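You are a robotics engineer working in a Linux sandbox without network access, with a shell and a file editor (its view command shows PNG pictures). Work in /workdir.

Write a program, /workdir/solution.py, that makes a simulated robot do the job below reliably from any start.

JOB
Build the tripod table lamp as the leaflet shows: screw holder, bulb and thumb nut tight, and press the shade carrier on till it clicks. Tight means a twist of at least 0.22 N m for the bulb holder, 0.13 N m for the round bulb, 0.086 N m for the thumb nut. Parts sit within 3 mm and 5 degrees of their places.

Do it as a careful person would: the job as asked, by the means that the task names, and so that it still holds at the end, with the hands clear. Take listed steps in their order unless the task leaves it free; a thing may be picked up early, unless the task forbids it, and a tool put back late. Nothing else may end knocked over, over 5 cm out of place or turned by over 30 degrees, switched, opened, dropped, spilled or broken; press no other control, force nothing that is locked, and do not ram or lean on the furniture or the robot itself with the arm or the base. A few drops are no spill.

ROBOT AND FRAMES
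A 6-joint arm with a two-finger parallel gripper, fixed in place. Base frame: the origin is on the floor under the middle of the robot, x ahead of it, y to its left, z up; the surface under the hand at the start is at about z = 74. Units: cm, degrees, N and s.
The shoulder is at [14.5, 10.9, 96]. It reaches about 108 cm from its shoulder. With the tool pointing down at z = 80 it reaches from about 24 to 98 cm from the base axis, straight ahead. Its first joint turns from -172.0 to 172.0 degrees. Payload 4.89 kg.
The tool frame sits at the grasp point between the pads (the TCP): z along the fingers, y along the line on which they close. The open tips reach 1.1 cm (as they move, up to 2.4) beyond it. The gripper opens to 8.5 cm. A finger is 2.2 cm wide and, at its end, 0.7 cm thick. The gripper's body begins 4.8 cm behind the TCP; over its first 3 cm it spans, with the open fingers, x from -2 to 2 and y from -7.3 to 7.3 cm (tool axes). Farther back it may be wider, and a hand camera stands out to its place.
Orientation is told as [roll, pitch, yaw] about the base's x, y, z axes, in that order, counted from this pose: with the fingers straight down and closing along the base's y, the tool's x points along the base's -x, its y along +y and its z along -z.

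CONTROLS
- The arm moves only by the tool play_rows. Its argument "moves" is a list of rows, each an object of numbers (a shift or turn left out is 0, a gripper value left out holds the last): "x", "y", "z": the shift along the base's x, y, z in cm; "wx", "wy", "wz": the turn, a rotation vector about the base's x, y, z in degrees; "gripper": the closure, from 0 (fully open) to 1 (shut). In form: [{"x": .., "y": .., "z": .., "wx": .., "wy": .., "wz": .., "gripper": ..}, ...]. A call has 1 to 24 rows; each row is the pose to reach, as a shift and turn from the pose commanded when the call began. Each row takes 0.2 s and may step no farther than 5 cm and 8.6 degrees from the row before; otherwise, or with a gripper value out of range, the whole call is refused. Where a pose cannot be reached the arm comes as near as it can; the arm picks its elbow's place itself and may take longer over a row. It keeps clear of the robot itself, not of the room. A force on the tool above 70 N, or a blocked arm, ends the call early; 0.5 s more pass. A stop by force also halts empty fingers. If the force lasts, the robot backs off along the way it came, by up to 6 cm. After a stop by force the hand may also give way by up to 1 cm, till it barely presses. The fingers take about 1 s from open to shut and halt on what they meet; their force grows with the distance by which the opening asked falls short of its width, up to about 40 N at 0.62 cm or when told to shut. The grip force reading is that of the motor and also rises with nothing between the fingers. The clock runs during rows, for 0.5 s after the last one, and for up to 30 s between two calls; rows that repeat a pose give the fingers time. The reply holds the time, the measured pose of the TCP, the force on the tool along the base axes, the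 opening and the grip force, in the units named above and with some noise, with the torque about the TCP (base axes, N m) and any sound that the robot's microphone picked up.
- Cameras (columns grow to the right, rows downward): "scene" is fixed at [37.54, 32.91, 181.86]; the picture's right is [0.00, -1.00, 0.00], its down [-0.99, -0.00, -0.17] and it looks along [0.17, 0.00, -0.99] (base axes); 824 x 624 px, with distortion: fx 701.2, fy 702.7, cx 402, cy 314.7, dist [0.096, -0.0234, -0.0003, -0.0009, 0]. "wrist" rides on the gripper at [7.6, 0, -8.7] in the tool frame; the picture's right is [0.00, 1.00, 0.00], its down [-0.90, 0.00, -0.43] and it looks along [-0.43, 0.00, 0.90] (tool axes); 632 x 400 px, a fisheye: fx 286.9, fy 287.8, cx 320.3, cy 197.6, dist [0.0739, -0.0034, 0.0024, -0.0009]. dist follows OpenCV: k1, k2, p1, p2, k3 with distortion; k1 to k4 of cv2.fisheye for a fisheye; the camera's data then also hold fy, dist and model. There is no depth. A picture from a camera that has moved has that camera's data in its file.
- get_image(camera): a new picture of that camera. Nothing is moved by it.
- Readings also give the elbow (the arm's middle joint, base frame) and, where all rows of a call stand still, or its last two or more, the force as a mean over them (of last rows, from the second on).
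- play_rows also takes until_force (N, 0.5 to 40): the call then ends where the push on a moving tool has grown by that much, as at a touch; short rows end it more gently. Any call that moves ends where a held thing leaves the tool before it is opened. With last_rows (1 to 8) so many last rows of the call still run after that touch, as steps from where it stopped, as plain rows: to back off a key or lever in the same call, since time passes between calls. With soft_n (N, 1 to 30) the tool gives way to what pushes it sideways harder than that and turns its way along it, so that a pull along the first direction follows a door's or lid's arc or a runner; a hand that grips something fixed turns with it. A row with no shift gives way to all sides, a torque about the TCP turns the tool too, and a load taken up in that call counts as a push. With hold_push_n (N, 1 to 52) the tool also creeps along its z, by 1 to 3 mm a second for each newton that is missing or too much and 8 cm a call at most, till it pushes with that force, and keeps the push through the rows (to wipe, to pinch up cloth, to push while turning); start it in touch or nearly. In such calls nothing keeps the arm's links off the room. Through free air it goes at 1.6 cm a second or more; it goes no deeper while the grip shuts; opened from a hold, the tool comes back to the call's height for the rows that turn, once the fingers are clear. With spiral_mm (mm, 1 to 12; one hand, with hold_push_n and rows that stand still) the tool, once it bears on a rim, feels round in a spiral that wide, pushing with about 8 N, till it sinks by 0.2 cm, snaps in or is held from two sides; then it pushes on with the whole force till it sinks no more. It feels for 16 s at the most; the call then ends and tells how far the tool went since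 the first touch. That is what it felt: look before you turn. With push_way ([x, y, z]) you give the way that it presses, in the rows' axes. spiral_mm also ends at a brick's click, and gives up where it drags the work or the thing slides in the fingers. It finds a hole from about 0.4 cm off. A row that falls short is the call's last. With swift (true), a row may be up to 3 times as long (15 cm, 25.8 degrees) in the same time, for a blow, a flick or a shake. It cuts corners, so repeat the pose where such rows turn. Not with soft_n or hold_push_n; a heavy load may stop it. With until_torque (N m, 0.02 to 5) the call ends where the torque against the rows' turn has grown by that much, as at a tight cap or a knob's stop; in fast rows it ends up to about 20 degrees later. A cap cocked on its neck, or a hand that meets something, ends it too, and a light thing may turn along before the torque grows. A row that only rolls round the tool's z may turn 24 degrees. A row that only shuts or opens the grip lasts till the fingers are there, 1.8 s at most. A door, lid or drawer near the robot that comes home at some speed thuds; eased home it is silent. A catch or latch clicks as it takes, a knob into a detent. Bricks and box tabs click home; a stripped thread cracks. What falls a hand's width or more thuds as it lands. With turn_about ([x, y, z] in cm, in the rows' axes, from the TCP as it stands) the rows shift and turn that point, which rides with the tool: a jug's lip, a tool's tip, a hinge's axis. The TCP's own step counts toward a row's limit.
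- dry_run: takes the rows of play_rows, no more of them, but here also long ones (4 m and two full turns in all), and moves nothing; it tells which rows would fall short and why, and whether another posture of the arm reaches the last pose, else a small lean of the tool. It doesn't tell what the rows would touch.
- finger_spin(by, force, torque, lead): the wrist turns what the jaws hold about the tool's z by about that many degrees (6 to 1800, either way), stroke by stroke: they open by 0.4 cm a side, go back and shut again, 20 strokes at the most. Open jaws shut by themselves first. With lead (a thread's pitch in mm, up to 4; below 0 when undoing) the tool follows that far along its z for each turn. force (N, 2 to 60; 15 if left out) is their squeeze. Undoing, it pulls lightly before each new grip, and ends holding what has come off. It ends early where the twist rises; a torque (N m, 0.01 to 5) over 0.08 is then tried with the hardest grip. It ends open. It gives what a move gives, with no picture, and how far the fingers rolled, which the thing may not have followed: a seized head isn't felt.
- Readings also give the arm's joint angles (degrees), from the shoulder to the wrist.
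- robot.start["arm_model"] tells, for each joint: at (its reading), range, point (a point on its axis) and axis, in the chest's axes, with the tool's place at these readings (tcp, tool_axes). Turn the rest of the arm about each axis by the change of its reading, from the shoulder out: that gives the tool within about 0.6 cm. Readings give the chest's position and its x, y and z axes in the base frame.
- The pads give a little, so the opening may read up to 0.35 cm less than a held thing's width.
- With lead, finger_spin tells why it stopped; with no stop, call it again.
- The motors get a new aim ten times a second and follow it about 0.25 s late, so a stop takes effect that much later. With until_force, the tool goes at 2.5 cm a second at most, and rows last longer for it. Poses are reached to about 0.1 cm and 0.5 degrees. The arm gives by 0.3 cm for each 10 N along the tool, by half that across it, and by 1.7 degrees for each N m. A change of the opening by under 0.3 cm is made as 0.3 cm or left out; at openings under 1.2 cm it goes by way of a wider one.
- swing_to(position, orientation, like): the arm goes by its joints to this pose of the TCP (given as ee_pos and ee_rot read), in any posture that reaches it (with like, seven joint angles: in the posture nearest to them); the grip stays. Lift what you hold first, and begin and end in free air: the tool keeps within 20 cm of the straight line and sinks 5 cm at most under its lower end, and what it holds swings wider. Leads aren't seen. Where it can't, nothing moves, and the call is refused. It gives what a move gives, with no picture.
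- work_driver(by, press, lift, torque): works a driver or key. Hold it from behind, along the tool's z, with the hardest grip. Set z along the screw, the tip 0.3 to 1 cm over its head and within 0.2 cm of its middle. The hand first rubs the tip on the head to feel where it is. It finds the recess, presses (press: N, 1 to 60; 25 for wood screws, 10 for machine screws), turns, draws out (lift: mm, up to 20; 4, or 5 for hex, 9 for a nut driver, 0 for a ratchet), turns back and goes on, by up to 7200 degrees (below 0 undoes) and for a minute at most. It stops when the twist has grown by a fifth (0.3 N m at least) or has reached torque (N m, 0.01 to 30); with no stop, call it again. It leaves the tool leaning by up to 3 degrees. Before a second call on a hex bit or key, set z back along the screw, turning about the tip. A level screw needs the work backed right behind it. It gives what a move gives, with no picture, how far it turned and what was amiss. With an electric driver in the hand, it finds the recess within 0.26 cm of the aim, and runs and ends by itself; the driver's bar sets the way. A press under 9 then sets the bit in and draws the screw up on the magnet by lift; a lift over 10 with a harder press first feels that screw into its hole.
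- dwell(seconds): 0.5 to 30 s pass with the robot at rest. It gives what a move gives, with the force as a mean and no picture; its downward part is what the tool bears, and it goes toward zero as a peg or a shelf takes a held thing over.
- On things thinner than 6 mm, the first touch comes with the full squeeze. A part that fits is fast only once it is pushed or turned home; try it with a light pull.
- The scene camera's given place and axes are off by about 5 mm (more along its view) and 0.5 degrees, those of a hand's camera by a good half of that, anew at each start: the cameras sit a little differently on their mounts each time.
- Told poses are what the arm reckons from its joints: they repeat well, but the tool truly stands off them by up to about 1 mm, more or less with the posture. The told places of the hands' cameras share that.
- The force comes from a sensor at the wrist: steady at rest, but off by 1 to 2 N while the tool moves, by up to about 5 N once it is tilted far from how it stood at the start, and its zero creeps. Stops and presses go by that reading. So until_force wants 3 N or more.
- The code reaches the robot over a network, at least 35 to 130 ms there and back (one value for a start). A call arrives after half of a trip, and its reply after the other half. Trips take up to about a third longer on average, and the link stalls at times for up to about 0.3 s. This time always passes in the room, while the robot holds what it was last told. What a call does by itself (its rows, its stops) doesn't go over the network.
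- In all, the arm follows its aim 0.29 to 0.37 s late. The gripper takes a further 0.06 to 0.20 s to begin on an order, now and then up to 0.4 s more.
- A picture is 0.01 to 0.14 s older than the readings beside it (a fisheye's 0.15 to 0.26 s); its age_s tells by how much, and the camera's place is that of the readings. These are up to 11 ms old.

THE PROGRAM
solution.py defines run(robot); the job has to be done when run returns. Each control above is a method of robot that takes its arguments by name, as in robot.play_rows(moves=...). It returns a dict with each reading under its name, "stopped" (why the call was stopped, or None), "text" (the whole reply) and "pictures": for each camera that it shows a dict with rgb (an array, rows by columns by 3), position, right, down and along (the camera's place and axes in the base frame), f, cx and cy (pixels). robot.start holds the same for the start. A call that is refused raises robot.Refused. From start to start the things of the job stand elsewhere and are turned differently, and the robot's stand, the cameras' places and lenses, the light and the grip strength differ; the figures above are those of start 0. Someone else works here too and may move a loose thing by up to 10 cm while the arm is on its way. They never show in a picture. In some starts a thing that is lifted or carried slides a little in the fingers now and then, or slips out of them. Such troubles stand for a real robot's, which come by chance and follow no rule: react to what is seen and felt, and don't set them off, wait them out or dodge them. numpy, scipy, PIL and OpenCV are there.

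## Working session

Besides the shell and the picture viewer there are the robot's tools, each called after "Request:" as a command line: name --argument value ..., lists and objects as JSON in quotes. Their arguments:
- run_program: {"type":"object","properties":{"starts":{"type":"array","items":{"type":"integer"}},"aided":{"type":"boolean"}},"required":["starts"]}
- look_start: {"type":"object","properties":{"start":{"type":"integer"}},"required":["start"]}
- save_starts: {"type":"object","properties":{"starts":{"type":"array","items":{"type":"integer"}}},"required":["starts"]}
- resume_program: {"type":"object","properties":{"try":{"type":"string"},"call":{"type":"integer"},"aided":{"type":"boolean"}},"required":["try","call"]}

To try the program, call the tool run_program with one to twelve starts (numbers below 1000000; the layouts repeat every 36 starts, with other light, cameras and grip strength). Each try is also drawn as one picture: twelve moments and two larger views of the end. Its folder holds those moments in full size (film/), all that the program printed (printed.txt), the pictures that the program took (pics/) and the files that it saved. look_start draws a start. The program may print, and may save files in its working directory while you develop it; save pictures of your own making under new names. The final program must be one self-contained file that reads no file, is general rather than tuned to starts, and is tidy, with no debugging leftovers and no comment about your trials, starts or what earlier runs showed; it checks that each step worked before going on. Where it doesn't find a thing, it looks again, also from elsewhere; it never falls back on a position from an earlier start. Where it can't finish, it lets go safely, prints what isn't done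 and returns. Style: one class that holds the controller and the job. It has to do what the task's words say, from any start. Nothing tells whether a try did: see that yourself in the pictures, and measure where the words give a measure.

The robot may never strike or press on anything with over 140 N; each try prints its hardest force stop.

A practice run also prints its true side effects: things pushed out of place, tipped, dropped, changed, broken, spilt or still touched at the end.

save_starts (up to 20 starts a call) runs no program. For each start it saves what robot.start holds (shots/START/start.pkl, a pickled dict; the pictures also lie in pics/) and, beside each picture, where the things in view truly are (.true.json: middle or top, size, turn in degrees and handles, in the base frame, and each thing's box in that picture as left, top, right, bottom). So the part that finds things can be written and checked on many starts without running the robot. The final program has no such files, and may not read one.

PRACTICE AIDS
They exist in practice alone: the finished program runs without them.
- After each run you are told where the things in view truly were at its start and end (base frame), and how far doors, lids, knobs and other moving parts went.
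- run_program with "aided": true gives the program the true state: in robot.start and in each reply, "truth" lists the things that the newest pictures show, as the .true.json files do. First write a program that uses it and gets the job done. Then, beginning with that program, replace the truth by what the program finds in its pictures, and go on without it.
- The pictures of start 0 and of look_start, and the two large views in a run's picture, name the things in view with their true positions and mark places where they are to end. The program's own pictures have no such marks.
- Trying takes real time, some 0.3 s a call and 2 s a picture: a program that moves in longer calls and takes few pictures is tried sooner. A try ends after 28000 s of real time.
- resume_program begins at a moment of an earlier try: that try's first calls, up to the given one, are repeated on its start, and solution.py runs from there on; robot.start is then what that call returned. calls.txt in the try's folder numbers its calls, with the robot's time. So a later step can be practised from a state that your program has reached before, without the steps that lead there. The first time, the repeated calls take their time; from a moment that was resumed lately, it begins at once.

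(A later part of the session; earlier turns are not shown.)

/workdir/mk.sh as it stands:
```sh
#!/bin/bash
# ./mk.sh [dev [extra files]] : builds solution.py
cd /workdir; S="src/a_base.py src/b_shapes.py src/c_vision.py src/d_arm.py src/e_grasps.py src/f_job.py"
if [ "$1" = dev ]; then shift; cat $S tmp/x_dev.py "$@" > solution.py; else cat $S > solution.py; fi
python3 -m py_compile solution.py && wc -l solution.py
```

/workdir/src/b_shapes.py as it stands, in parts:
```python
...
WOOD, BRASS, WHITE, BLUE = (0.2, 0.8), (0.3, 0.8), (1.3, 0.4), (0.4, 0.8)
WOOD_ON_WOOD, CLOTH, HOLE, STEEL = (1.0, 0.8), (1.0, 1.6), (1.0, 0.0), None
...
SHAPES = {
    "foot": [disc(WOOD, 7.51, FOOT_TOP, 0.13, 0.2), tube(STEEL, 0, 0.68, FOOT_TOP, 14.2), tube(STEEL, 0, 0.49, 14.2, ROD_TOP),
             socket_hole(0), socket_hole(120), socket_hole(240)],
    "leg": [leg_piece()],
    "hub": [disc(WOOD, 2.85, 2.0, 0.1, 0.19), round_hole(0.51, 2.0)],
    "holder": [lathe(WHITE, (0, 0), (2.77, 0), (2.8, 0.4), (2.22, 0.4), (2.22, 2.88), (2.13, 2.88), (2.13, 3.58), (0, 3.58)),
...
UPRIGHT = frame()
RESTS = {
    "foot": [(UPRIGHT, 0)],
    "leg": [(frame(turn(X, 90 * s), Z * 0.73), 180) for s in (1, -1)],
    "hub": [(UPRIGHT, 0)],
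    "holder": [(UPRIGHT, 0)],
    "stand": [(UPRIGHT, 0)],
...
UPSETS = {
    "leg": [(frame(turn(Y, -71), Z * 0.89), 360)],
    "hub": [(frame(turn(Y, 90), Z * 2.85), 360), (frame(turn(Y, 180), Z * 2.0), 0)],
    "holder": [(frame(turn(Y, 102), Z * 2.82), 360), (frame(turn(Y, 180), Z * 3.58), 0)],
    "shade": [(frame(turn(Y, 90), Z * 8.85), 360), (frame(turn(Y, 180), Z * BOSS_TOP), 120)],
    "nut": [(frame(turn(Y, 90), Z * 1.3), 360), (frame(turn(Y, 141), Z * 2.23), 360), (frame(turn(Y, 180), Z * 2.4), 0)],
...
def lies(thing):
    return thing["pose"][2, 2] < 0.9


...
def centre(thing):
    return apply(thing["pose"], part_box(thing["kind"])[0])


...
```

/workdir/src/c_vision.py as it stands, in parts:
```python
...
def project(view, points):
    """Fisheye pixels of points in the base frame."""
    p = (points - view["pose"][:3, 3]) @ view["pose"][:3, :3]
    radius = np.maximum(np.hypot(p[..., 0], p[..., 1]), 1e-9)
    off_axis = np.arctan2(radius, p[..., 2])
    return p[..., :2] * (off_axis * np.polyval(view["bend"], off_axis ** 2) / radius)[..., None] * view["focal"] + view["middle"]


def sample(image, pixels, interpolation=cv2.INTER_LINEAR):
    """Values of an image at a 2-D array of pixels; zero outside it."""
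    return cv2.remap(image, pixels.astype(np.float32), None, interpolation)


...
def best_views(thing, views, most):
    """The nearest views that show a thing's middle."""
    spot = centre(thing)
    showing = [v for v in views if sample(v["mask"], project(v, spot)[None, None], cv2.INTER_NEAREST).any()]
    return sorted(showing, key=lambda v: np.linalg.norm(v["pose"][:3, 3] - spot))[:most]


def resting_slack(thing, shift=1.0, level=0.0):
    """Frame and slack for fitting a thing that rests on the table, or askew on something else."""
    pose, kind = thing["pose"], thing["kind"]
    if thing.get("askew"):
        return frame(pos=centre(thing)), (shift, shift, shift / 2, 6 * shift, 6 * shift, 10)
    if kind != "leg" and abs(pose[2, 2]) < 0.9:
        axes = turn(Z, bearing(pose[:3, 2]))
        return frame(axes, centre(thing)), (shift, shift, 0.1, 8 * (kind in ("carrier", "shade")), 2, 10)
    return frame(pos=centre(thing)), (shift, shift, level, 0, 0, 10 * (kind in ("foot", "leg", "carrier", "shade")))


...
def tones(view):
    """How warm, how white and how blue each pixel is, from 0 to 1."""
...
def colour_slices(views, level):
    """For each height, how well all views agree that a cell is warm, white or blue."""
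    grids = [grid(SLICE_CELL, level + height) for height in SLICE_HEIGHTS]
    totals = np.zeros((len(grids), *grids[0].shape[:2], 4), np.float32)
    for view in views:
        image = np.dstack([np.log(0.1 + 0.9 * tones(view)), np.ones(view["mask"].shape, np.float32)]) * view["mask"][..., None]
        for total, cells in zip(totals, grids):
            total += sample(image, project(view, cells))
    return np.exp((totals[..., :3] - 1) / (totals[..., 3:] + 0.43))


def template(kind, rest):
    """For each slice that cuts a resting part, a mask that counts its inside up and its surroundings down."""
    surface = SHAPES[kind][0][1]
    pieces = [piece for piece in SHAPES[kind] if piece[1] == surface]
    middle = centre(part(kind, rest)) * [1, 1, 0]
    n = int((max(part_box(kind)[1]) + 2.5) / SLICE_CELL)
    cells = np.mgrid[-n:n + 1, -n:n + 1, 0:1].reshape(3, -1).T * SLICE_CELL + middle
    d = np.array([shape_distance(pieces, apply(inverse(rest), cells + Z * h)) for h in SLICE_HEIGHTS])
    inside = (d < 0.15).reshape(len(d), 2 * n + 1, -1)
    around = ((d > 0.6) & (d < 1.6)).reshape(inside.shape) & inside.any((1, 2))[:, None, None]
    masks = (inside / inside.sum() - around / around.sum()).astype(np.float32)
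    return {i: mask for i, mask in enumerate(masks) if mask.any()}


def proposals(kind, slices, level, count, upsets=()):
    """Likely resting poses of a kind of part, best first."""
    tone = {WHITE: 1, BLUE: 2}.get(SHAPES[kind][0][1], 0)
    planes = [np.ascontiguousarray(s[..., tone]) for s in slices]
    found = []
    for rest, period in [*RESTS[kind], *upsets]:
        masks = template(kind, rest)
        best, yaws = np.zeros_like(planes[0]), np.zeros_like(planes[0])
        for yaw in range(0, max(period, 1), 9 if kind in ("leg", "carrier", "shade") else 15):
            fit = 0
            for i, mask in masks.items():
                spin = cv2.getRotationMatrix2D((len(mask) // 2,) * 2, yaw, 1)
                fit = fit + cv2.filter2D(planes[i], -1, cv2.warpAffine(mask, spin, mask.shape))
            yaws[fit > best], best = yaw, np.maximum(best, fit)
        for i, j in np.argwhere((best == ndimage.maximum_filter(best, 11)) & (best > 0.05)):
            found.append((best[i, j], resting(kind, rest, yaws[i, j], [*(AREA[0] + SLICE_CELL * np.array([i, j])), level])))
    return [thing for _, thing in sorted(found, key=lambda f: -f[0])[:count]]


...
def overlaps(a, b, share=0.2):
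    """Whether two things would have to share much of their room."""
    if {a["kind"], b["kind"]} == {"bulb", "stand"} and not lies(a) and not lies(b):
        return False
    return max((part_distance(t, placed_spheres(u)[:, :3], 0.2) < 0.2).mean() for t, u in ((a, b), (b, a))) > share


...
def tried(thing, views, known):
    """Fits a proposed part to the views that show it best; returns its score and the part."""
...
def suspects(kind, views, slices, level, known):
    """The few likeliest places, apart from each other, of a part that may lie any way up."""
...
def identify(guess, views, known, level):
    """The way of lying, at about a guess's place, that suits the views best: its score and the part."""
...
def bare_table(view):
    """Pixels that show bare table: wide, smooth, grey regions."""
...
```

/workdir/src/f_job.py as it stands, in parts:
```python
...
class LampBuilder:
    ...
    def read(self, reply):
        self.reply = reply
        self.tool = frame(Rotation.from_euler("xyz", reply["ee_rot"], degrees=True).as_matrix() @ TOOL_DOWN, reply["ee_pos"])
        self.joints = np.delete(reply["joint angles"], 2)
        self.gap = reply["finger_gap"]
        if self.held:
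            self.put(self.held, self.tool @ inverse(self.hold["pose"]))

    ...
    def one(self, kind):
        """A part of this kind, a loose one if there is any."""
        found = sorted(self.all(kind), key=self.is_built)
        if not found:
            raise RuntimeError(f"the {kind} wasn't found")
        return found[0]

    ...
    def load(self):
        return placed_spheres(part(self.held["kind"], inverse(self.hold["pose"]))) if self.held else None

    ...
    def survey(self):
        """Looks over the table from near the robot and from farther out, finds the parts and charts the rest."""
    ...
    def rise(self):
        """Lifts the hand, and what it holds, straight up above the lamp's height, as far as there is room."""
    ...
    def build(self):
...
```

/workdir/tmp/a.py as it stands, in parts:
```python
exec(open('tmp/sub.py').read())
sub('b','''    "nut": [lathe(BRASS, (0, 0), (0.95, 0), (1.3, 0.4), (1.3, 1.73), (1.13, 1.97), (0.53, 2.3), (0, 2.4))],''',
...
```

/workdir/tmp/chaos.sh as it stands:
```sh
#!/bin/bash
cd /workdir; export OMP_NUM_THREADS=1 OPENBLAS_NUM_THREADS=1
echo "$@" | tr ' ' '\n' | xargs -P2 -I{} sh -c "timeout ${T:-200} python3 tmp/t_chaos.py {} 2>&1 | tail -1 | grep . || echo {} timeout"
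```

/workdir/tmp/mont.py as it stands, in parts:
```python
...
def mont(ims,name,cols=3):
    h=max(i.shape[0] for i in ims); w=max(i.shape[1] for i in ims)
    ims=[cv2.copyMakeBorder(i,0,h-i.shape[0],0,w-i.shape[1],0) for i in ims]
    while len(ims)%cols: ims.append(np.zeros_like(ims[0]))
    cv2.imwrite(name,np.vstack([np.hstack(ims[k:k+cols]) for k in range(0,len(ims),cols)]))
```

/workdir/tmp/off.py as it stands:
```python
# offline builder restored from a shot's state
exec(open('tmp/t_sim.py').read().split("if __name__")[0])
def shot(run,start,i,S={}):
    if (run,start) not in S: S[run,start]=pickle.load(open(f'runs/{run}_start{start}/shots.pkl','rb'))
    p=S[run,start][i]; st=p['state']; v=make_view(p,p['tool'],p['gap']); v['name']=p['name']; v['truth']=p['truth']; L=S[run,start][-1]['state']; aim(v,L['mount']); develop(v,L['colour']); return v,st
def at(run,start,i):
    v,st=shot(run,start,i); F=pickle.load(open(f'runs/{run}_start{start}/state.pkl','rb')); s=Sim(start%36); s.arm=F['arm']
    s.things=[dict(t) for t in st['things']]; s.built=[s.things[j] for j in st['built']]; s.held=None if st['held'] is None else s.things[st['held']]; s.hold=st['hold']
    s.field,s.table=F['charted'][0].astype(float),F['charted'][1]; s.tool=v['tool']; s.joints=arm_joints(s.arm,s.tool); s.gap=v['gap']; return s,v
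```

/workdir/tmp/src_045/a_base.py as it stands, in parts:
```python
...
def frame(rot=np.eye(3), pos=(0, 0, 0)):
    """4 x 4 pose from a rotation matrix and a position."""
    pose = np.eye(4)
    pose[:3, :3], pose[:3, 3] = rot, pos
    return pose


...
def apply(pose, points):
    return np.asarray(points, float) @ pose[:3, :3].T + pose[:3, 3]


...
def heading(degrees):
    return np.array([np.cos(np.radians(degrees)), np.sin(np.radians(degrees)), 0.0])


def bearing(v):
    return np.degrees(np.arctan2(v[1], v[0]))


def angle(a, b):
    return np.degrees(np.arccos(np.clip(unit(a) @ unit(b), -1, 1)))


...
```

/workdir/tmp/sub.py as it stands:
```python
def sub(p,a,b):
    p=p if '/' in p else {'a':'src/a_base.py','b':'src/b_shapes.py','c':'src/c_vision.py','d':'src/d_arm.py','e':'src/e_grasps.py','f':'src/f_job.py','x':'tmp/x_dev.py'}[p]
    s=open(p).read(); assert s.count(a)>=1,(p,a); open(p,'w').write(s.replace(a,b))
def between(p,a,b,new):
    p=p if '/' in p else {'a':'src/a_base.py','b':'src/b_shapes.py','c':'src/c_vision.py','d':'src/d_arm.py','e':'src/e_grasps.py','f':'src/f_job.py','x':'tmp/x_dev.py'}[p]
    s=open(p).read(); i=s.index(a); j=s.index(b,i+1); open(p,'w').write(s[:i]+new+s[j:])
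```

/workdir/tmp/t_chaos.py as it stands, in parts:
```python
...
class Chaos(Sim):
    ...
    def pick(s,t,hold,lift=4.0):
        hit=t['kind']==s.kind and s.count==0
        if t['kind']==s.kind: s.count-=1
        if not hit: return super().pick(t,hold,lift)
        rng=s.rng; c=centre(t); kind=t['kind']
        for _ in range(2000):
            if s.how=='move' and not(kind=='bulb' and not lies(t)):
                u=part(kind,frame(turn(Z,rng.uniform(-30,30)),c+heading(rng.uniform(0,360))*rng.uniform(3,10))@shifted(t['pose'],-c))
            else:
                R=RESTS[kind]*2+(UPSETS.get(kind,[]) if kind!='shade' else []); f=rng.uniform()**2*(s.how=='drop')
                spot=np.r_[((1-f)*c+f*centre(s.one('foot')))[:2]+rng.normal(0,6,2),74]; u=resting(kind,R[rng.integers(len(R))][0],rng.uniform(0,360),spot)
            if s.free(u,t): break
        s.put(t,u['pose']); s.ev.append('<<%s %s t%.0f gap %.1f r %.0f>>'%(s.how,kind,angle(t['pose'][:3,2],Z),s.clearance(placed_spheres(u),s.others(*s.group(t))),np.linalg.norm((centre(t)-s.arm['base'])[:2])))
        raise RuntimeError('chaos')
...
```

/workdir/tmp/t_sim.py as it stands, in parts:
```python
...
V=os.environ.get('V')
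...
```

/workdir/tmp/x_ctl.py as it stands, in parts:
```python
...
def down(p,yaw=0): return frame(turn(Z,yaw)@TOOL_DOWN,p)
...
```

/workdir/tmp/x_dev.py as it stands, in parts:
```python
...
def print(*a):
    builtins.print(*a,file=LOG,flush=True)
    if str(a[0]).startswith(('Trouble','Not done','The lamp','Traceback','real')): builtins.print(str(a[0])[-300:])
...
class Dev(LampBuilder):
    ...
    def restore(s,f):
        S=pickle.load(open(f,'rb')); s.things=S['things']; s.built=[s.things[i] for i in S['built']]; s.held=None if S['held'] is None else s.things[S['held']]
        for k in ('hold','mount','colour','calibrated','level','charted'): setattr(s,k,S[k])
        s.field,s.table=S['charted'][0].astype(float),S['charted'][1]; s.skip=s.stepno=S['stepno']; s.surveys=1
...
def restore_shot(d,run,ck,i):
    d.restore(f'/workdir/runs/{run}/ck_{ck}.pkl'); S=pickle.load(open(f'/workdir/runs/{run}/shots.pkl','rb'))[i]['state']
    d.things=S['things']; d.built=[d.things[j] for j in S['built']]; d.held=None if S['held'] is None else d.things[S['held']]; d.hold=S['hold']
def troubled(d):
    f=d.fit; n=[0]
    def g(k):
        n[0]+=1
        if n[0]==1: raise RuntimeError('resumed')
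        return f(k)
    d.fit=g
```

```bash
cd /workdir && python3 - <<'E'
exec(open('tmp/sub.py').read())
sub('c','''    return frame(pos=centre(thing)), (shift, shift, level, 0, 0, 10 * (kind in''','''    rock = 3 * (kind == "shade" and lies(thing))
    return frame(pos=centre(thing)), (shift, shift, level, rock, rock, 10 * (kind in''')
sub('tmp/t_chaos.py',"R=RESTS[kind]*2+(UPSETS.get(kind,[]) if kind!='shade' else []);","R=RESTS[kind]*2*(kind!='shade')+UPSETS.get(kind,[]);")
E
./mk.sh dev >/dev/null; head -5 tmp/lib.py | cut -c1-200; time T=400 tmp/chaos.sh $(for i in 1 2 3 4 5 6 7 8 9 10 11 12; do echo $i,shade,drop; done) | sed -E 's/^([^ ]+ [A-Z]+[ 0-9]*s?).*(<<drop)/\1 \2/' | cut -c1-330
```

```text
import pickle,glob,sys,time,os
os.chdir('/workdir')
for f in ('a_base','b_shapes','c_vision','d_arm'): exec(compile(open(f'src/{f}.py').read(),f'src/{f}.py','exec'))
sys.path.insert(0,'tmp')
from mont import mont
2,shade,drop OK 10s <<drop shade t90 gap 1.8 r 77>>; relay shade 7 t0
1,shade,drop OK 14s <<drop shade t180 gap 3.0 r 92>>; relay shade 19 t90; relay shade 4 t0
4,shade,drop OK 8s <<drop shade t90 gap 3.0 r 81>>; relay shade 6 t0
3,shade,drop OK 22s <<drop shade t90 gap 2.7 r 96>>; relay shade 27 t0
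6,shade,drop OK 21s <<drop shade t180 gap 1.0 r 67>>; relay shade 4 t90; relay shade 4 t0
5,shade,drop OK 45s <<drop shade t90 gap 3.0 r 82>>; relay shade 5 t90; relay shade 4 t0; (34s)
7,shade,drop OK 16s <<drop shade t180 gap -0.1 r 79>>; relay shade 10 t90; relay shade 4 t0
8,shade,drop OK 16s <<drop shade t180 gap 1.0 r 78>>; relay shade 26 t90; relay shade 4 t0
9,shade,drop OK 51s <<drop shade t90 gap 3.0 r 95>>; relay shade 27 t90; relay shade 4 t0; (39s)
10,shade,drop OK 53s <<drop shade t90 gap 1.1 r 89>>; relay shade 22 t90; relay shade 4 t0; (36s)
12,shade,drop OK 13s <<drop shade t90 gap 3.0 r 80>>; relay shade 6 t0
11,shade,drop OK 51s <<drop shade t90 gap 0.7 r 92>>; relay shade 37 t90; relay shade 4 t0; (38s)
real	2m55.090s
user	5m22.833s
sys	0m1.126s
```

```bash
cd /workdir; cat > tmp/x_r.py <<'E'
def MAIN(d):
    d.restore('/workdir/runs/064_start98/ck_827.pkl'); d.one('shade')['lost']=True; d.fallen.add('shade'); troubled(d); d.build()
E
./mk.sh dev tmp/x_r.py
```

```text
2296 solution.py
```

Request:
resume_program --try "064_start98" --call 841 --aided true

```text
start 98: the program ran to its end; ended at 3037 s after 450 calls; force stops 0; side effects: none; picture: runs/069_start98/film.png
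truly, at the start (base frame, cm): lamp foot middle [62.0, 23.5, 82.1], turned -90.0 degrees; lamp leg middle [66.6, 9.7, 74.7], turned -101.0 degrees; lamp leg middle [72.4, 0.5, 74.7], turned -82.0 degrees; lamp leg middle [70.3, -8.6, 74.7], turned -77.0 degrees; lamp hub middle [48.2, 11.3, 75.0], turned -107.0 degrees; drum shade middle [66.2, 50.5, 79.3], turned 77.0 degrees; bulb holder middle [35.6, 13.9, 75.8], turned -84.0 degrees; round bulb middle [55.1, -0.2, 75.5], turned 5.0 degrees; shade carrier middle [74.9, 30.2, 75.8], turned 93.0 degrees; thumb nut middle [67.1, 33.4, 75.2], turned 32.0 degrees; block letter middle [53.0, -17.5, 77.4], turned -90.0 degrees; bulb stand middle [56.0, -9.5, 75.0], turned -90.0 degrees; block letter middle [62.0, -17.5, 77.4], turned -90.0 degrees; block letter middle [53.0, -25.5, 77.4], turned -90.0 degrees; block letter middle [62.0, -25.5, 77.4], turned -90.0 degrees; block letter middle [71.0, -25.5, 77.4], turned -90.0 degrees
truly, at the end (base frame, cm): 
Trouble: resumed.
Trouble: the shade wasn't found.
Trouble: the shade wasn't found.
Trouble: the shade wasn't found.
Trouble: the shade wasn't found.
Trouble: the shade wasn't found.
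Trouble: the shade wasn't found.
Trouble: the shade wasn't found.
Trouble: the shade wasn't found.
Trouble: the shade wasn't found.
Trouble: the shade wasn't found.
Trouble: the shade wasn't found.
Not done: shade, nut.
real 681 s cpu 364 s mem 361 MB
```

```bash
cd /workdir && grep -v "^     \(leg\|hub\|hol\|bulb\|stand\|nut\|mount\|carr\|foot\)\|twist\|finger_spin" runs/069_start98/log.txt | head -50 | cut -c1-190
```

```text
Trouble: resumed.
[1 1790s] survey
  [31 1846s] refit foot ['7', '8', '1', '0', '2'] OK 0.60 moved [0.12 0.03 0.03 0.   0.   0.  ] 
  [31 1846s] refit stand ['3', '2', '4', '5', '7'] OK 0.82 moved [0.02 0.03 0.   0.   0.   0.  ] 
  [31 1846s] refit nut ['7', '6', '1', '2', '0'] OK 0.76 moved [-0.02  0.01  0.    0.    0.    0.  ] 
  [31 1846s] search
[44 1894s] fit shade
Trouble: the shade wasn't found.
[45 1912s] survey
  [84 1995s] refit foot ['23', '22', '14', '21', '13'] OK 0.56 moved [-0.01 -0.02 -0.02  0.    0.    0.  ] 
  [84 1995s] refit stand ['16', '17', '18', '15', '14'] OK 0.88 moved [0.   0.01 0.   0.   0.   0.  ] 
  [84 1995s] refit nut ['20', '21', '15', '22', '14'] OK 0.77 moved [-0.    0.02  0.    0.    0.    0.  ] 
  [84 1995s] search
[96 2047s] fit shade
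Trouble: the shade wasn't found.
[97 2071s] survey
  [129 2134s] refit foot ['37', '38', '30', '29', '31'] OK 0.59 moved [-0.01 -0.    0.03  0.    0.    0.  ] 
  [129 2134s] refit stand ['32', '33', '31', '34', '36'] OK 0.83 moved [-0.02 -0.03  0.    0.    0.    0.  ] 
  [129 2134s] refit nut ['37', '36', '35', '30', '31'] OK 0.81 moved [ 0.02 -0.02  0.    0.    0.    0.  ] 
  [129 2134s] search
[129 2134s] fit shade
Trouble: the shade wasn't found.
[130 2152s] survey
  [166 2226s] refit foot ['48', '47', '40', '41', '39'] OK 0.57 moved [ 0.    0.03 -0.01  0.    0.    0.  ] 
  [166 2226s] refit stand ['42', '43', '44', '41', '40'] OK 0.85 moved [0.01 0.01 0.   0.   0.   0.  ] 
  [166 2226s] refit nut ['47', '46', '45', '41', '40'] OK 0.79 moved [0.02 0.01 0.   0.   0.   0.  ] 
  [166 2226s] search
[166 2226s] fit shade
Trouble: the shade wasn't found.
[167 2251s] survey
  [196 2306s] refit foot ['57', '58', '51', '50', '52'] OK 0.59 moved [-0.   -0.02 -0.01  0.    0.    0.  ] 
  [196 2306s] refit stand ['53', '52', '54', '55', '57'] OK 0.84 moved [ 0.   -0.01  0.    0.    0.    0.  ] 
  [196 2306s] refit nut ['57', '56', '51', '52', '50'] OK 0.76 moved [-0.03 -0.01  0.    0.    0.    0.  ] 
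  [196 2306s] search
[209 2353s] fit shade
Trouble: the shade wasn't found.
[210 2374s] survey
  [249 2456s] refit foot ['73', '72', '64', '71', '63'] OK 0.57 moved [0.01 0.   0.01 0.   0.   0.  ] 
  [249 2456s] refit stand ['66', '67', '68', '65', '64'] OK 0.86 moved [0.01 0.02 0.   0.   0.   0.  ] 
  [249 2456s] refit nut ['70', '71', '65', '72', '64'] OK 0.77 moved [0.01 0.01 0.   0.   0.   0.  ] 
  [249 2456s] search
[261 2506s] fit shade
Trouble: the shade wasn't found.
[262 2529s] survey
  [294 2592s] refit foot ['87', '88', '80', '79', '81'] OK 0.59 moved [-0.01 -0.01  0.    0.    0.    0.  ] 
  [294 2592s] refit stand ['82', '83', '81', '84', '86'] OK 0.84 moved [-0.02 -0.01  0.    0.    0.    0.  ] 
  [294 2592s] refit nut ['87', '86', '85', '80', '81'] OK 0.82 moved [-0.02 -0.01  0.    0.    0.    0.  ] 
  [294 2592s] search
[294 2592s] fit shade
Trouble: the shade wasn't found.
```

```bash
cd /workdir && cat > tmp/t_98.py <<'E'
exec(open('tmp/off.py').read())
run=sys.argv[1]; st=int(sys.argv[2]); a,b=int(sys.argv[3]),int(sys.argv[4])
s,v=at(run,st,b-1); V=[shot(run,st,i)[0] for i in range(a,b)]
known=[t for t in s.things if t['kind']!='shade']; sl=colour_slices(V,74)
G=proposals('shade',sl,74,60,UPSETS['shade'])
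for g in G[:14]:
    c=centre(g); t=angle(g['pose'][:3,2],Z); ov=any(overlaps(g,o,.6) for o in known); n=len(best_views(g,V,5)); m,u=tried(g,V,known); print(c,'%.0f'%t,ov,n,'%.2f'%m,centre(u))
ims=[]
for v in V[4:13]:
    im=np.ascontiguousarray(pickle.load(open(f'runs/{run}_start{st}/shots.pkl','rb'))[int(v['name'])]['rgb']) if 0 else np.ascontiguousarray(shot.__defaults__[0][run,st][int(v['name'])]['rgb'])
    ims.append(cv2.resize(im,(420,266)))
mont(ims,'tmp/m.png',3)
E
python3 tmp/t_98.py 069 98 0 10; grep -n "^AREA\|^SLICE\|^SEEN\|^FOUND\|SURE" src/*.py | head -5; sed -n '/^def best_views/,/^def /p' src/c_vision.py;  sed -n '/^def tones/,/^def /p' src/c_vision.py
```

```text
[67.2 33.6 79.3] 180 False 5 0.03 [67.3 33.6 79.3]
[44.  37.2 79.3] 180 False 5 0.03 [44.  37.1 79.3]
[ 51.2 -48.8  79.3] 180 False 2 0.11 [ 50.9 -48.8  79.3]
[53.6 40.  79.3] 180 False 5 0.03 [53.6 39.9 79.3]
[84.4  9.6 79.3] 180 False 5 0.12 [84.6  9.6 79.3]
[ 68.4 -42.   79.3] 180 False 2 0.13 [ 68.5 -42.   79.3]
[81.2  5.2 82.8] 90 False 5 0.12 [81.4  5.  82.9]
[87.6  5.6 82.8] 90 False 5 0.15 [87.4  5.7 82.9]
[81.2 -0.8 82.8] 90 False 5 0.09 [81.2 -0.8 82.8]
[84.4  6.8 82.8] 90 False 5 0.11 [84.5  7.  82.9]
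[87.6 -0.8 82.8] 90 False 5 0.12 [87.3 -1.1 82.8]
[44.8 47.2 79.3] 180 False 5 0.04 [44.5 47.6 79.3]
[84.4 -2.4 82.8] 90 False 5 0.09 [84.5 -2.3 83. ]
[ 59.6 -38.8  82.8] 90 False 1 0.00 [ 59.6 -38.8  82.8]
src/c_vision.py:4:AREA = np.array([(-32.0, -52.0), (118.0, 112.0)])
src/c_vision.py:6:GLIMPSED, SEEN, FOUND, SURE = 0.33, 0.42, 0.55, 0.72
src/c_vision.py:8:SLICE_CELL, SLICE_HEIGHTS = 0.4, (0.7, 1.3, 2.0, 2.7, 3.4, 5.1, 9.6)
src/c_vision.py:299:        sure = [t for merit, t in found if merit > SURE]
src/c_vision.py:352:    if max(merit for merit, _ in trials) < SURE:
def best_views(thing, views, most):
    """The nearest views that show a thing's middle."""
    spot = centre(thing)
    showing = [v for v in views if sample(v["mask"], project(v, spot)[None, None], cv2.INTER_NEAREST).any()]
    return sorted(showing, key=lambda v: np.linalg.norm(v["pose"][:3, 3] - spot))[:most]


def resting_slack(thing, shift=1.0, level=0.0):
def tones(view):
    """How warm, how white and how blue each pixel is, from 0 to 1."""
    light, warmth = cv2.split(view["channels"])
    warm = cv2.GaussianBlur(warmth * np.sqrt(light + 0.08) / (light + 0.15), None, 0.7)
    around = cv2.medianBlur(np.clip(light * 110, 0, 255).astype(np.uint8), 71) / np.float32(110)
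    white = np.clip((light / (around + 0.02) - 1.0) / 0.25, 0, 1) * np.clip((0.3 - abs(warm)) / 0.1, 0, 1)
    return np.dstack([np.clip((warm - 0.2) / 0.3, 0, 1) * view["golden"], white, np.clip((-warm - 0.15) / 0.25, 0, 1)])


def colour_slices(views, level):
```

View /workdir/tmp/m.png

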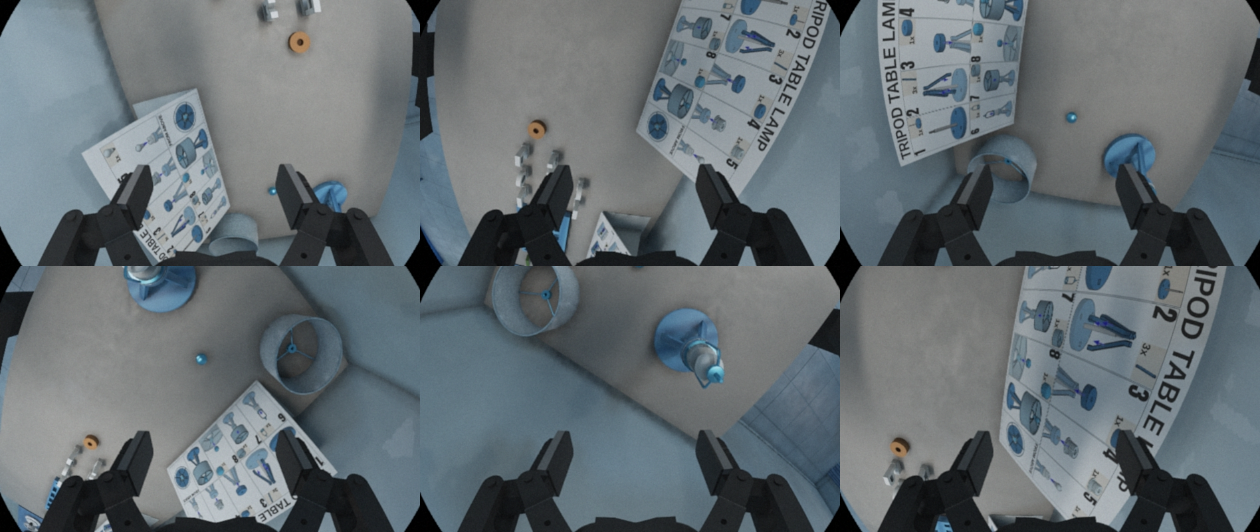

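```bash
cd /workdir && sed -n '/^def develop/,/^def /p;/^def table_colour/,/^def /p' src/c_vision.py | grep -v "^$"; grep -n "CLOTH" src/*.py | cut -c1-170; cat > tmp/t_cl.py <<'E'
exec(open('tmp/off.py').read())
for run,st in [('065',105),('065',108),('065',110),('066',113),('066',115),('066',118),('066',120),('064',98),('063',90),('063',93)]:
    W=[];T=[]
    for i in range(2,14):
        v,_=shot(run,st,i); L=shot.__defaults__[0][run,st][25]['state']; sh=[t for t in L['things'] if t['kind']=='shade'][0]
        P=apply(sh['pose'],np.array([heading(a)*8.7+Z*h for a in range(0,360,6) for h in (2,4,6,8)])); px=project(v,P[None]); ok=sample(v['mask'],px)[0]>0
        l,w=sample(v['channels'],px)[0].T; W+=list((w*np.sqrt(l+.08)/(l+.15))[ok])
        l,w=v['channels'][bare_table(v)>0].T; T+=list((w*np.sqrt(l+.08)/(l+.15))[::50])
    print(run,st,'cloth',np.percentile(W,[5,25,50,75,95]).round(2).tolist(),'table',np.percentile(T,[5,50,95]).round(2).tolist()); shot.__defaults__[0].clear()
E
python3 tmp/t_cl.py
```

```text
def table_colour(views, level):
    """The table's colour: what most of the surface within the arm's reach shows."""
    spots = np.array([[heading(b) * r + Z * level for b in range(0, 60)] for r in range(40, 80)])
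    colours = np.vstack([sample(v["rgb"], project(v, spots))[sample(v["mask"], project(v, spots)) > 0] for v in views]) * 1.0
    warmth = (colours[:, 0] - colours[:, 2]) / (colours.sum(1) + 30)
    return np.median(colours[warmth < np.percentile(warmth, 50)], axis=0)
def develop(view, table):
def develop(view, table):
    """Adds the lightness and warmth channels, in which the table is neutral grey, and tells golden from red."""
    rgb = view["rgb"] / table.astype(np.float32)
    light, red = rgb.mean(2), rgb[..., 0] - rgb[..., 2]
    view["channels"] = np.dstack([light, red / np.sqrt(light + 0.08)])
    view["golden"] = cv2.GaussianBlur(rgb[..., 1] - rgb[..., 2] - 0.28 * red, None, 1.0) > 0
def outline_in(view, thing, others):
src/b_shapes.py:6:WOOD_ON_WOOD, CLOTH, HOLE, STEEL = (1.0, 0.8), (1.0, 1.6), (1.0, 0.0), None
src/b_shapes.py:66:    "shade": [tube(BRASS, 0, 1.18, BOSS_BOTTOM, BOSS_TOP), round_hole(0.31, BOSS_TOP), tube(CLOTH, 8.54, 8.85, 0, 10.03),
065 105 cloth [0.11, 0.17, 0.2, 0.23, 0.29] table [-0.01, 0.03, 0.08]
065 108 cloth [0.11, 0.17, 0.2, 0.23, 0.3] table [-0.01, 0.02, 0.08]
065 110 cloth [0.11, 0.17, 0.21, 0.25, 0.34] table [-0.01, 0.02, 0.09]
066 113 cloth [0.12, 0.18, 0.21, 0.24, 0.31] table [-0.0, 0.02, 0.07]
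066 115 cloth [0.08, 0.16, 0.19, 0.22, 0.29] table [-0.01, 0.02, 0.07]
066 118 cloth [0.13, 0.18, 0.21, 0.25, 0.34] table [0.0, 0.04, 0.08]
066 120 cloth [0.14, 0.19, 0.23, 0.25, 0.37] table [-0.01, 0.03, 0.09]
064 98 cloth [0.11, 0.17, 0.21, 0.25, 0.36] table [-0.02, 0.01, 0.07]
063 90 cloth [0.13, 0.17, 0.21, 0.25, 0.33] table [-0.01, 0.03, 0.08]
063 93 cloth [0.08, 0.16, 0.2, 0.25, 0.34] table [-0.02, 0.0, 0.06]
```

```bash
cd /workdir && python3 - <<'E'
exec(open('tmp/sub.py').read())
sub('c','"""How warm, how white and how blue each pixel is, from 0 to 1."""','"""How warm, how white, how blue and how tinted like cloth each pixel is, from 0 to 1."""')
sub('c','''    return np.dstack([np.clip((warm - 0.2) / 0.3, 0, 1) * view["golden"], white, np.clip((-warm - 0.15) / 0.25, 0, 1)])''',
'''    return np.dstack([np.clip((warm - 0.2) / 0.3, 0, 1) * view["golden"], white, np.clip((-warm - 0.15) / 0.25, 0, 1),
                      np.clip(1.7 - abs(warm - 0.22) / 0.085, 0, 1)])''')
sub('c','"""For each height, how well all views agree that a cell is warm, white or blue."""','"""For each height, how well all views agree that a cell has each of the tones."""')
sub('c','*grids[0].shape[:2], 4), np.float32)','*grids[0].shape[:2], 5), np.float32)')
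sub('c','(totals[..., :3] - 1) / (totals[..., 3:] + 0.43)','(totals[..., :-1] - 1) / (totals[..., -1:] + 0.43)')
sub('c','''def template(kind, rest):
    """For each slice that cuts a resting part, a mask that counts its inside up and its surroundings down."""
    surface = SHAPES[kind][0][1]
''','''def template(kind, rest, surface):
    """For each slice that cuts a resting part's pieces of one surface, a mask that counts their inside up and their
    surroundings down."""
''')
sub('c','''    tone = {WHITE: 1, BLUE: 2}.get(SHAPES[kind][0][1], 0)
    planes = [np.ascontiguousarray(s[..., tone]) for s in slices]
    found = []
    for rest, period in [*RESTS[kind], *upsets]:
        masks = template(kind, rest)
''','''    found = []
    for rest, period in [*RESTS[kind], *upsets]:
        surface = CLOTH if kind == "shade" and rest is not UPRIGHT else SHAPES[kind][0][1]
        planes = [np.ascontiguousarray(s[..., {WHITE: 1, BLUE: 2, CLOTH: 3}.get(surface, 0)]) for s in slices]
        masks = template(kind, rest, surface)
''')
E
sed -i 's/print(c,/print(c,"%.0f"%bearing(g["pose"][:3,2]),/' tmp/t_98.py; sed -n 5,6p src/b_shapes.py; time python3 tmp/t_98.py 069 98 0 10; echo;  grep -n "refit foot" runs/066_start119/log.txt | sed -n '/9[0-9][0-9] /p' | head -2 | cut -c1-120; python3 - <<'E'
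import pickle
S=pickle.load(open('runs/066_start119/shots.pkl','rb')); print([(p['name'],p['call']) for p in S[96:135]])
E
```

```text
WOOD, BRASS, WHITE, BLUE = (0.2, 0.8), (0.3, 0.8), (1.3, 0.4), (0.4, 0.8)
WOOD_ON_WOOD, CLOTH, HOLE, STEEL = (1.0, 0.8), (1.0, 1.6), (1.0, 0.0), None
[48.  38.  79.3] 0 0 False 5 0.05 [48.5 37.9 79.3]
[50.4 43.6 79.3] 0 0 False 5 0.06 [50.6 44.6 79.3]
[83.2 51.6 79.3] -132 180 False 5 0.68 [83.  51.4 79.3]
[ 63.2 -36.4  79.3] 0 0 False 2 0.17 [ 63.4 -36.7  79.3]
[84.4  2.  79.3] 0 0 False 5 0.10 [84.4  1.9 79.3]
[ 56.8 -36.   79.3] 0 0 False 1 0.00 [ 56.8 -36.   79.3]
[ 63.6 -52.   79.3] 0 0 False 1 0.00 [ 63.6 -52.   79.3]
[81.6 48.  82.8] 58 90 False 5 0.16 [81.7 47.9 83. ]
[ 63.6 -43.2  79.3] 0 0 False 1 0.00 [ 63.6 -43.2  79.3]
[-32.   40.   79.3] 0 0 False 1 0.00 [-32.   40.   79.3]
[43.6 68.4 82.8] -180 90 False 5 0.07 [43.2 68.5 82.9]
[ 86.8 -46.4  82.8] 69 90 False 2 0.22 [ 86.1 -46.3  82.8]
[ 59.2 -41.6  79.3] 0 0 False 1 0.00 [ 59.2 -41.6  79.3]
[ 84.4 -52.   82.8] 2 90 False 2 0.21 [ 85.1 -52.8  83. ]

313:  [962 2024s] refit foot ['109', '108', '107', '98', '110'] NO 0.10 moved [0. 0. 0. 0. 0. 0.] err [ 0.98 -1.42  0.04
[('96', 760), ('97', 919), ('98', 922), ('99', 925), ('100', 928), ('101', 931), ('102', 934), ('103', 938), ('104', 941), ('105', 945), ('106', 948), ('107', 952), ('108', 955), ('109', 959), ('110', 962), ('111', 965), ('112', 972), ('113', 977), ('114', 980), ('115', 983), ('116', 986), ('117', 989), ('118', 992), ('119', 996), ('120', 999), ('121', 1003), ('122', 1006), ('123', 1010), ('124', 1013), ('125', 1017), ('126', 1020), ('127', 1023), ('128', 1028), ('129', 1034), ('130', 1037), ('131', 1040), ('132', 1043), ('133', 1046), ('134', 1049)]
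real	0m7.007s
user	0m9.057s
sys	0m0.228s
```

```bash
cd /workdir && python3 tmp/t_98.py 066 119 97 111 | head -6; cat >> tmp/t_98.py <<'E'
t0=time.time(); su=suspects('shade',V,sl,74,known); print('suspects',[(centre(u),round(angle(u['pose'][:3,2],Z))) for u in su],time.time()-t0)
t0=time.time(); m,u=identify(su[0],best_views(su[0],V,5),known,74); print(m,centre(u),u['pose'][:3,2],u.get('askew'),time.time()-t0)
E
python3 tmp/t_98.py 066 119 97 111 | tail -2; python3 tmp/t_98.py 069 98 0 10 | tail -2; ./mk.sh dev tmp/x_r.py
```

```text
[ 50.  109.6  79.3] 0 0 False 4 0.12 [ 50.2 110.   79.3]
[117.6 -11.2  79.3] 0 0 False 4 0.15 [117.3 -11.3  79.3]
[32.8 68.4 79.3] 0 0 False 5 0.05 [32.9 68.2 79.3]
[37.2 67.6 79.3] 0 0 False 5 0.07 [37.3 67.9 79.3]
[98.4  6.4 79.3] 0 0 False 5 0.12 [98.1  6.2 79.3]
[32.8 71.2 79.3] 0 0 False 5 0.07 [33.1 71.5 79.3]
suspects [(array([114.2,  30.1,  82.6]), 92), (array([53.4, 90.9, 82.8]), 92), (array([23.3, 38.5, 82.7]), 89)] 12.918035507202148
0.26833206085738387 [114.5  30.3  82.4] [ 0.5 -0.9 -0.1] None 11.459841966629028
suspects [(array([83. , 51.4, 79.3]), 180), (array([ 92.1, -50.1,  79.3]), 0), (array([ 86.1, -46.3,  82.8]), 91)] 9.022727251052856
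0.708373140743002 [83.  51.4 79.3] [-0. -0. -1.] None 22.55798578262329
2297 solution.py
```

Request:
resume_program --try "064_start98" --call 841 --aided true

```text
start 98: the program ran to its end; ended at 2452 s after 298 calls; force stops 0; side effects: none; picture: runs/070_start98/film.png
truly, at the start (base frame, cm): lamp foot middle [62.0, 23.5, 82.1], turned -90.0 degrees; lamp leg middle [66.6, 9.7, 74.7], turned -101.0 degrees; lamp leg middle [72.4, 0.5, 74.7], turned -82.0 degrees; lamp leg middle [70.3, -8.6, 74.7], turned -77.0 degrees; lamp hub middle [48.2, 11.3, 75.0], turned -107.0 degrees; drum shade middle [66.2, 50.5, 79.3], turned 77.0 degrees; bulb holder middle [35.6, 13.9, 75.8], turned -84.0 degrees; round bulb middle [55.1, -0.2, 75.5], turned 5.0 degrees; shade carrier middle [74.9, 30.2, 75.8], turned 93.0 degrees; thumb nut middle [67.1, 33.4, 75.2], turned 32.0 degrees; block letter middle [53.0, -17.5, 77.4], turned -90.0 degrees; bulb stand middle [56.0, -9.5, 75.0], turned -90.0 degrees; block letter middle [62.0, -17.5, 77.4], turned -90.0 degrees; block letter middle [53.0, -25.5, 77.4], turned -90.0 degrees; block letter middle [62.0, -25.5, 77.4], turned -90.0 degrees; block letter middle [71.0, -25.5, 77.4], turned -90.0 degrees
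truly, at the end (base frame, cm): lamp foot middle [48.2, 41.9, 82.1], turned -126.0 degrees; lamp leg middle [47.7, 38.6, 81.6], turned -94.0 degrees; drum shade middle [48.2, 42.0, 95.3], turned -5.0 degrees; bulb holder middle [48.2, 41.9, 90.8], turned -107.0 degrees; round bulb middle [48.2, 41.9, 94.4], turned -24.0 degrees; shade carrier middle [48.3, 41.9, 95.4], turned -5.0 degrees; thumb nut middle [48.3, 41.9, 101.8], turned -136.0 degrees
Trouble: resumed.
The lamp is built.
real 406 s cpu 72 s mem 255 MB
```

```bash
cd /workdir && grep -v "^     \(leg\|hub\|hol\|bulb\|stand\|nut\|mount\|carr\|foot\)\|twist\|finger_spin\|refit \(foot\|stand\|nut\)" runs/070_start98/log.txt | head -44 | cut -c1-190
```

```text
Trouble: resumed.
[1 1790s] survey
  [31 1846s] search
     shade [82.98 51.33 79.29] 
[35 1871s] fit shade
  [35 1871s] relay shade
    [35 1871s] pick shade [83. 51. 85.] cost 0.00 q [ 20.  52.  79. 163.  57. -41.]
    [40 1897s] refit shade ['10'] OK 0.74 moved [-0.05 -0.06 -0.   -0.39  0.23  0.54] 
    [47 1908s] held gap 0.48 F [-1.0, 1.7, 0.0]
    [47 1908s] set_down
      [52 1923s] find_turn shade True 0.47 [-0.12 -0.06  0.21 -0.2  -1.24  0.  ] err [-0.07  0.11  0.01] tilt 90.2/91 yaw -30.4
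      [52 1923s] hold shade 11 0.41 -> 0.91 (275) in tool [ 0.04  0.12 -0.35 -0.77 -0.48 -2.13] err [-0.07 -0.03  0.03] tilt 91.1/91 yaw -30.9
      [56 1936s] sink 1.99 of 2.38 True z 82.83 calls 3 F [0.0, 1.3, 2.3]
      [60 1940s] refit shade ['12'] OK 0.83 moved [ 0.25  0.08  0.08  0.08 -1.35 -0.01] err [-0.05 -0.02  0.05] tilt 89.7/90 yaw -30.1
  [60 1940s] relay shade
    [60 1940s] pick shade [69. 15. 83.] cost 0.15 q [ 24.  46.  70.  82. 122. 130.]
    [65 1951s] refit shade ['13'] OK 0.82 moved [ 0.01  0.07 -0.09  1.12  7.06 -0.22] err [-0.02  0.05 -0.05] tilt 89.8/90 yaw -30.3
    [70 1960s] held gap 0.52 F [0.2, -0.8, -1.3]
    [70 1960s] set_down
      [74 1969s] find_turn shade True 0.70 [ 0.26 -0.3   0.2   0.   -0.01 -3.74] err [ 0.04 -0.04  0.04] tilt 0.1/2 yaw -0.6
      [74 1969s] hold shade 14 0.42 -> 0.71 (626) in tool [-0.11 -0.13 -0.4  -2.63  0.15  2.67] err [ 0.04 -0.05  0.05] tilt 0.1/2 yaw -0.6
      [77 1979s] sink 1.68 of 2.47 True z 74.39 calls 2 F [-1.2, 3.1, 0.3]
      [81 1984s] refit shade ['15'] OK 0.77 moved [-0.21  0.16  0.    0.    0.    1.7 ] err [-0.01  0.16 -0.01] tilt 0.0/0 yaw -0.0
  [81 1984s] insert shade
    [81 1984s] pick shade [70. 20. 74.] cost 0.00 q [  6.  32.  91. 123.  90.   5.]
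    [85 1990s] refit shade ['16'] OK 0.76 moved [-0.1  -0.01  0.    0.    0.    0.18] err [-0.11  0.15 -0.01] tilt 0.0/0 yaw 0.2
    [92 2000s] held gap 2.24 F [0.0, 0.3, -0.7]
    [96 2006s] refit carrier ['17'] NO 0.17 moved [0. 0. 0. 0. 0. 0.] err [-0.19  0.14  0.16] tilt 0.0/1
    [96 2006s] find_turn shade True 0.86 [-0.06  0.11  0.1  -0.   -0.   -0.45] err [-0.1   0.09  0.15] tilt 0.1/0 yaw 0.2
    [96 2006s] hold shade 17 0.56 -> 0.91 (714) in tool [-0.    0.11 -0.1   0.11  0.19  0.53] err [-0.11  0.08  0.15] tilt 0.4/0 yaw 0.2
    [103 2024s] refit carrier ['18'] OK 0.59 moved [ 0.01  0.    0.    0.44  0.6  -1.46] err [-0.1   0.08  0.17] tilt 0.7/1
    [103 2024s] find_turn shade True 0.88 [ 0.01  0.01 -0.04 -0.   -0.   -0.06] err [-0.1   0.17  0.12] tilt 0.4/0 yaw 0.1
    [103 2024s] hold shade 18 0.87 -> 0.90 (712) in tool [-0.01 -0.    0.03  0.06  0.09  0.1 ] err [-0.1   0.17  0.12] tilt 0.5/0 yaw 0.1
    [114 2052s] sink 4.12 of 4.75 True z 90.09 calls 5 F [0.2, 0.7, 1.4]
  [118 2056s] refit shade ['19'] OK 0.90 moved [-0.08 -0.06 -0.04  0.34  0.08 -0.14] err [-0.17  0.09  0.11] tilt 1.0/1 yaw 0.3
[118 2056s] fit nut
  [118 2056s] insert nut
    [118 2056s] pick nut [67. 34. 74.] cost 0.00 q [ 18.  43.  89. 131.  90.  -2.]
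    [126 2069s] held gap 2.64 F [0.0, 0.5, -0.7]
    [130 2075s] refit shade ['21'] OK 0.91 moved [-0.05 -0.05  0.    0.31  0.17 -0.16] err [-0.16  0.1   0.09] tilt 1.1/1 yaw 0.3
    [130 2075s] hold nut 21 0.61 -> 0.76 (38) in tool [-0.    0.09 -0.05  0.   -0.   -0.  ] err [-0.16  0.1   0.1 ] tilt 0.5/0
    [136 2088s] sink 2.20 of 3.37 True z 101.45 calls 3 F [0.0, 0.7, 1.6]
    [139 2091s] refit shade ['22'] OK 0.90 moved [-0.   -0.01 -0.    0.03  0.01 -0.05] err [-0.16  0.11  0.09] tilt 1.1/1 yaw 0.2
    [139 2091s] tip rise 0.03 22 0.63 -> 0.67 (41) moved [-0.03 -0.    0.06] err [-0.13  0.08  0.11] tilt 0.9/1
```

```bash
cd /workdir; cat > tmp/t_side.py <<'E'
exec(open('tmp/off.py').read())
run=sys.argv[1]; st=int(sys.argv[2]); a,b=int(sys.argv[3]),int(sys.argv[4])
s,v=at(run,st,b-1); V=[shot(run,st,i)[0] for i in range(a,b)]
T=[u for v in V for u in v['truth'] if 'drum' in u['name']][-1]; print('truth',T['centre'],T['yaw'],T['tilt'])
known=[t for t in s.things if t['kind']!='shade' and t is not s.held]; sl=colour_slices(V,74)
for i,g in enumerate(proposals('shade',sl,74,60,UPSETS['shade'])):
    c=centre(g)
    if np.linalg.norm(c[:2]-T['centre'][:2])<7 and lies(g): b0=bearing(g['pose'][:3,2]); t=angle(g['pose'][:3,2],Z); m,u=tried(g,V,known); print(i,c,'%.0f %.0f'%(b0,t),len(best_views(g,V,5)),'%.2f'%m,centre(u),'%.0f'%bearing(u['pose'][:3,2]))
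su=suspects('shade',V,sl,74,known); print('suspects',[(centre(u),round(angle(u['pose'][:3,2],Z))) for u in su])
for g in su:
    if np.linalg.norm(centre(g)[:2]-T['centre'][:2])<7: m,u=identify(g,best_views(g,V,5),known,74); print('identify %.2f'%m,centre(u),'%.0f'%bearing(u['pose'][:3,2]),u.get('askew'))
E
python3 tmp/t_side.py 066 119 97 111; python3 tmp/t_side.py 066 119 113 127; python3 tmp/t_side.py 066 119 130 145; cat > tmp/x_r.py <<'E'
def MAIN(d):
    restore_shot(d,'070_start98',0,12); d.one('shade')['lost']=True; d.fallen.add('shade'); d.rise(); d.survey(); d.one('shade')['lost']=True; d.survey()
E
ls runs/070_start98/*.pkl
```

```text
truth [23.0, 40.5, 82.9] 12.0 90
30 [23.6 38.4 82.8] 108 90 5 0.22 [23.3 38.5 82.7] 102
41 [25.6 42.  82.8] -171 90 5 0.07 [26.1 41.6 83. ] -168
suspects [(array([114.2,  30.1,  82.6]), 92), (array([53.4, 90.9, 82.8]), 92), (array([23.3, 38.5, 82.7]), 89)]
identify 0.65 [23.  39.9 82.8] -78 True
truth [23.0, 40.5, 82.9] 12.0 90
26 [22.8 40.4 82.8] -81 90 5 0.62 [23.  39.9 82.9] -78
suspects [(array([23. , 39.9, 82.9]), 90), (array([ 60. , -17.4,  82.8]), 87)]
identify 0.63 [22.9 40.4 82.9] 102 None
truth [23.0, 40.5, 82.9] 12.0 90
29 [22.8 40.4 82.8] 99 90 5 0.65 [22.9 40.5 82.9] 102
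31 [25.6 42.4 82.8] -171 90 5 0.11 [25.5 42.6 83. ] -171
suspects [(array([22.9, 40.5, 82.9]), 90), (array([114. ,  29.8,  82.8]), 90), (array([118.5, -32.8,  82.9]), 92), (array([-10.7,  52.6,  82.8]), 90)]
identify 0.71 [22.9 40.5 82.9] 102 None
runs/070_start98/ck_0.pkl
runs/070_start98/ck_118.pkl
runs/070_start98/shots.pkl
runs/070_start98/state.pkl
```

```bash
cd /workdir && ./mk.sh dev
```

```text
2295 solution.py
```

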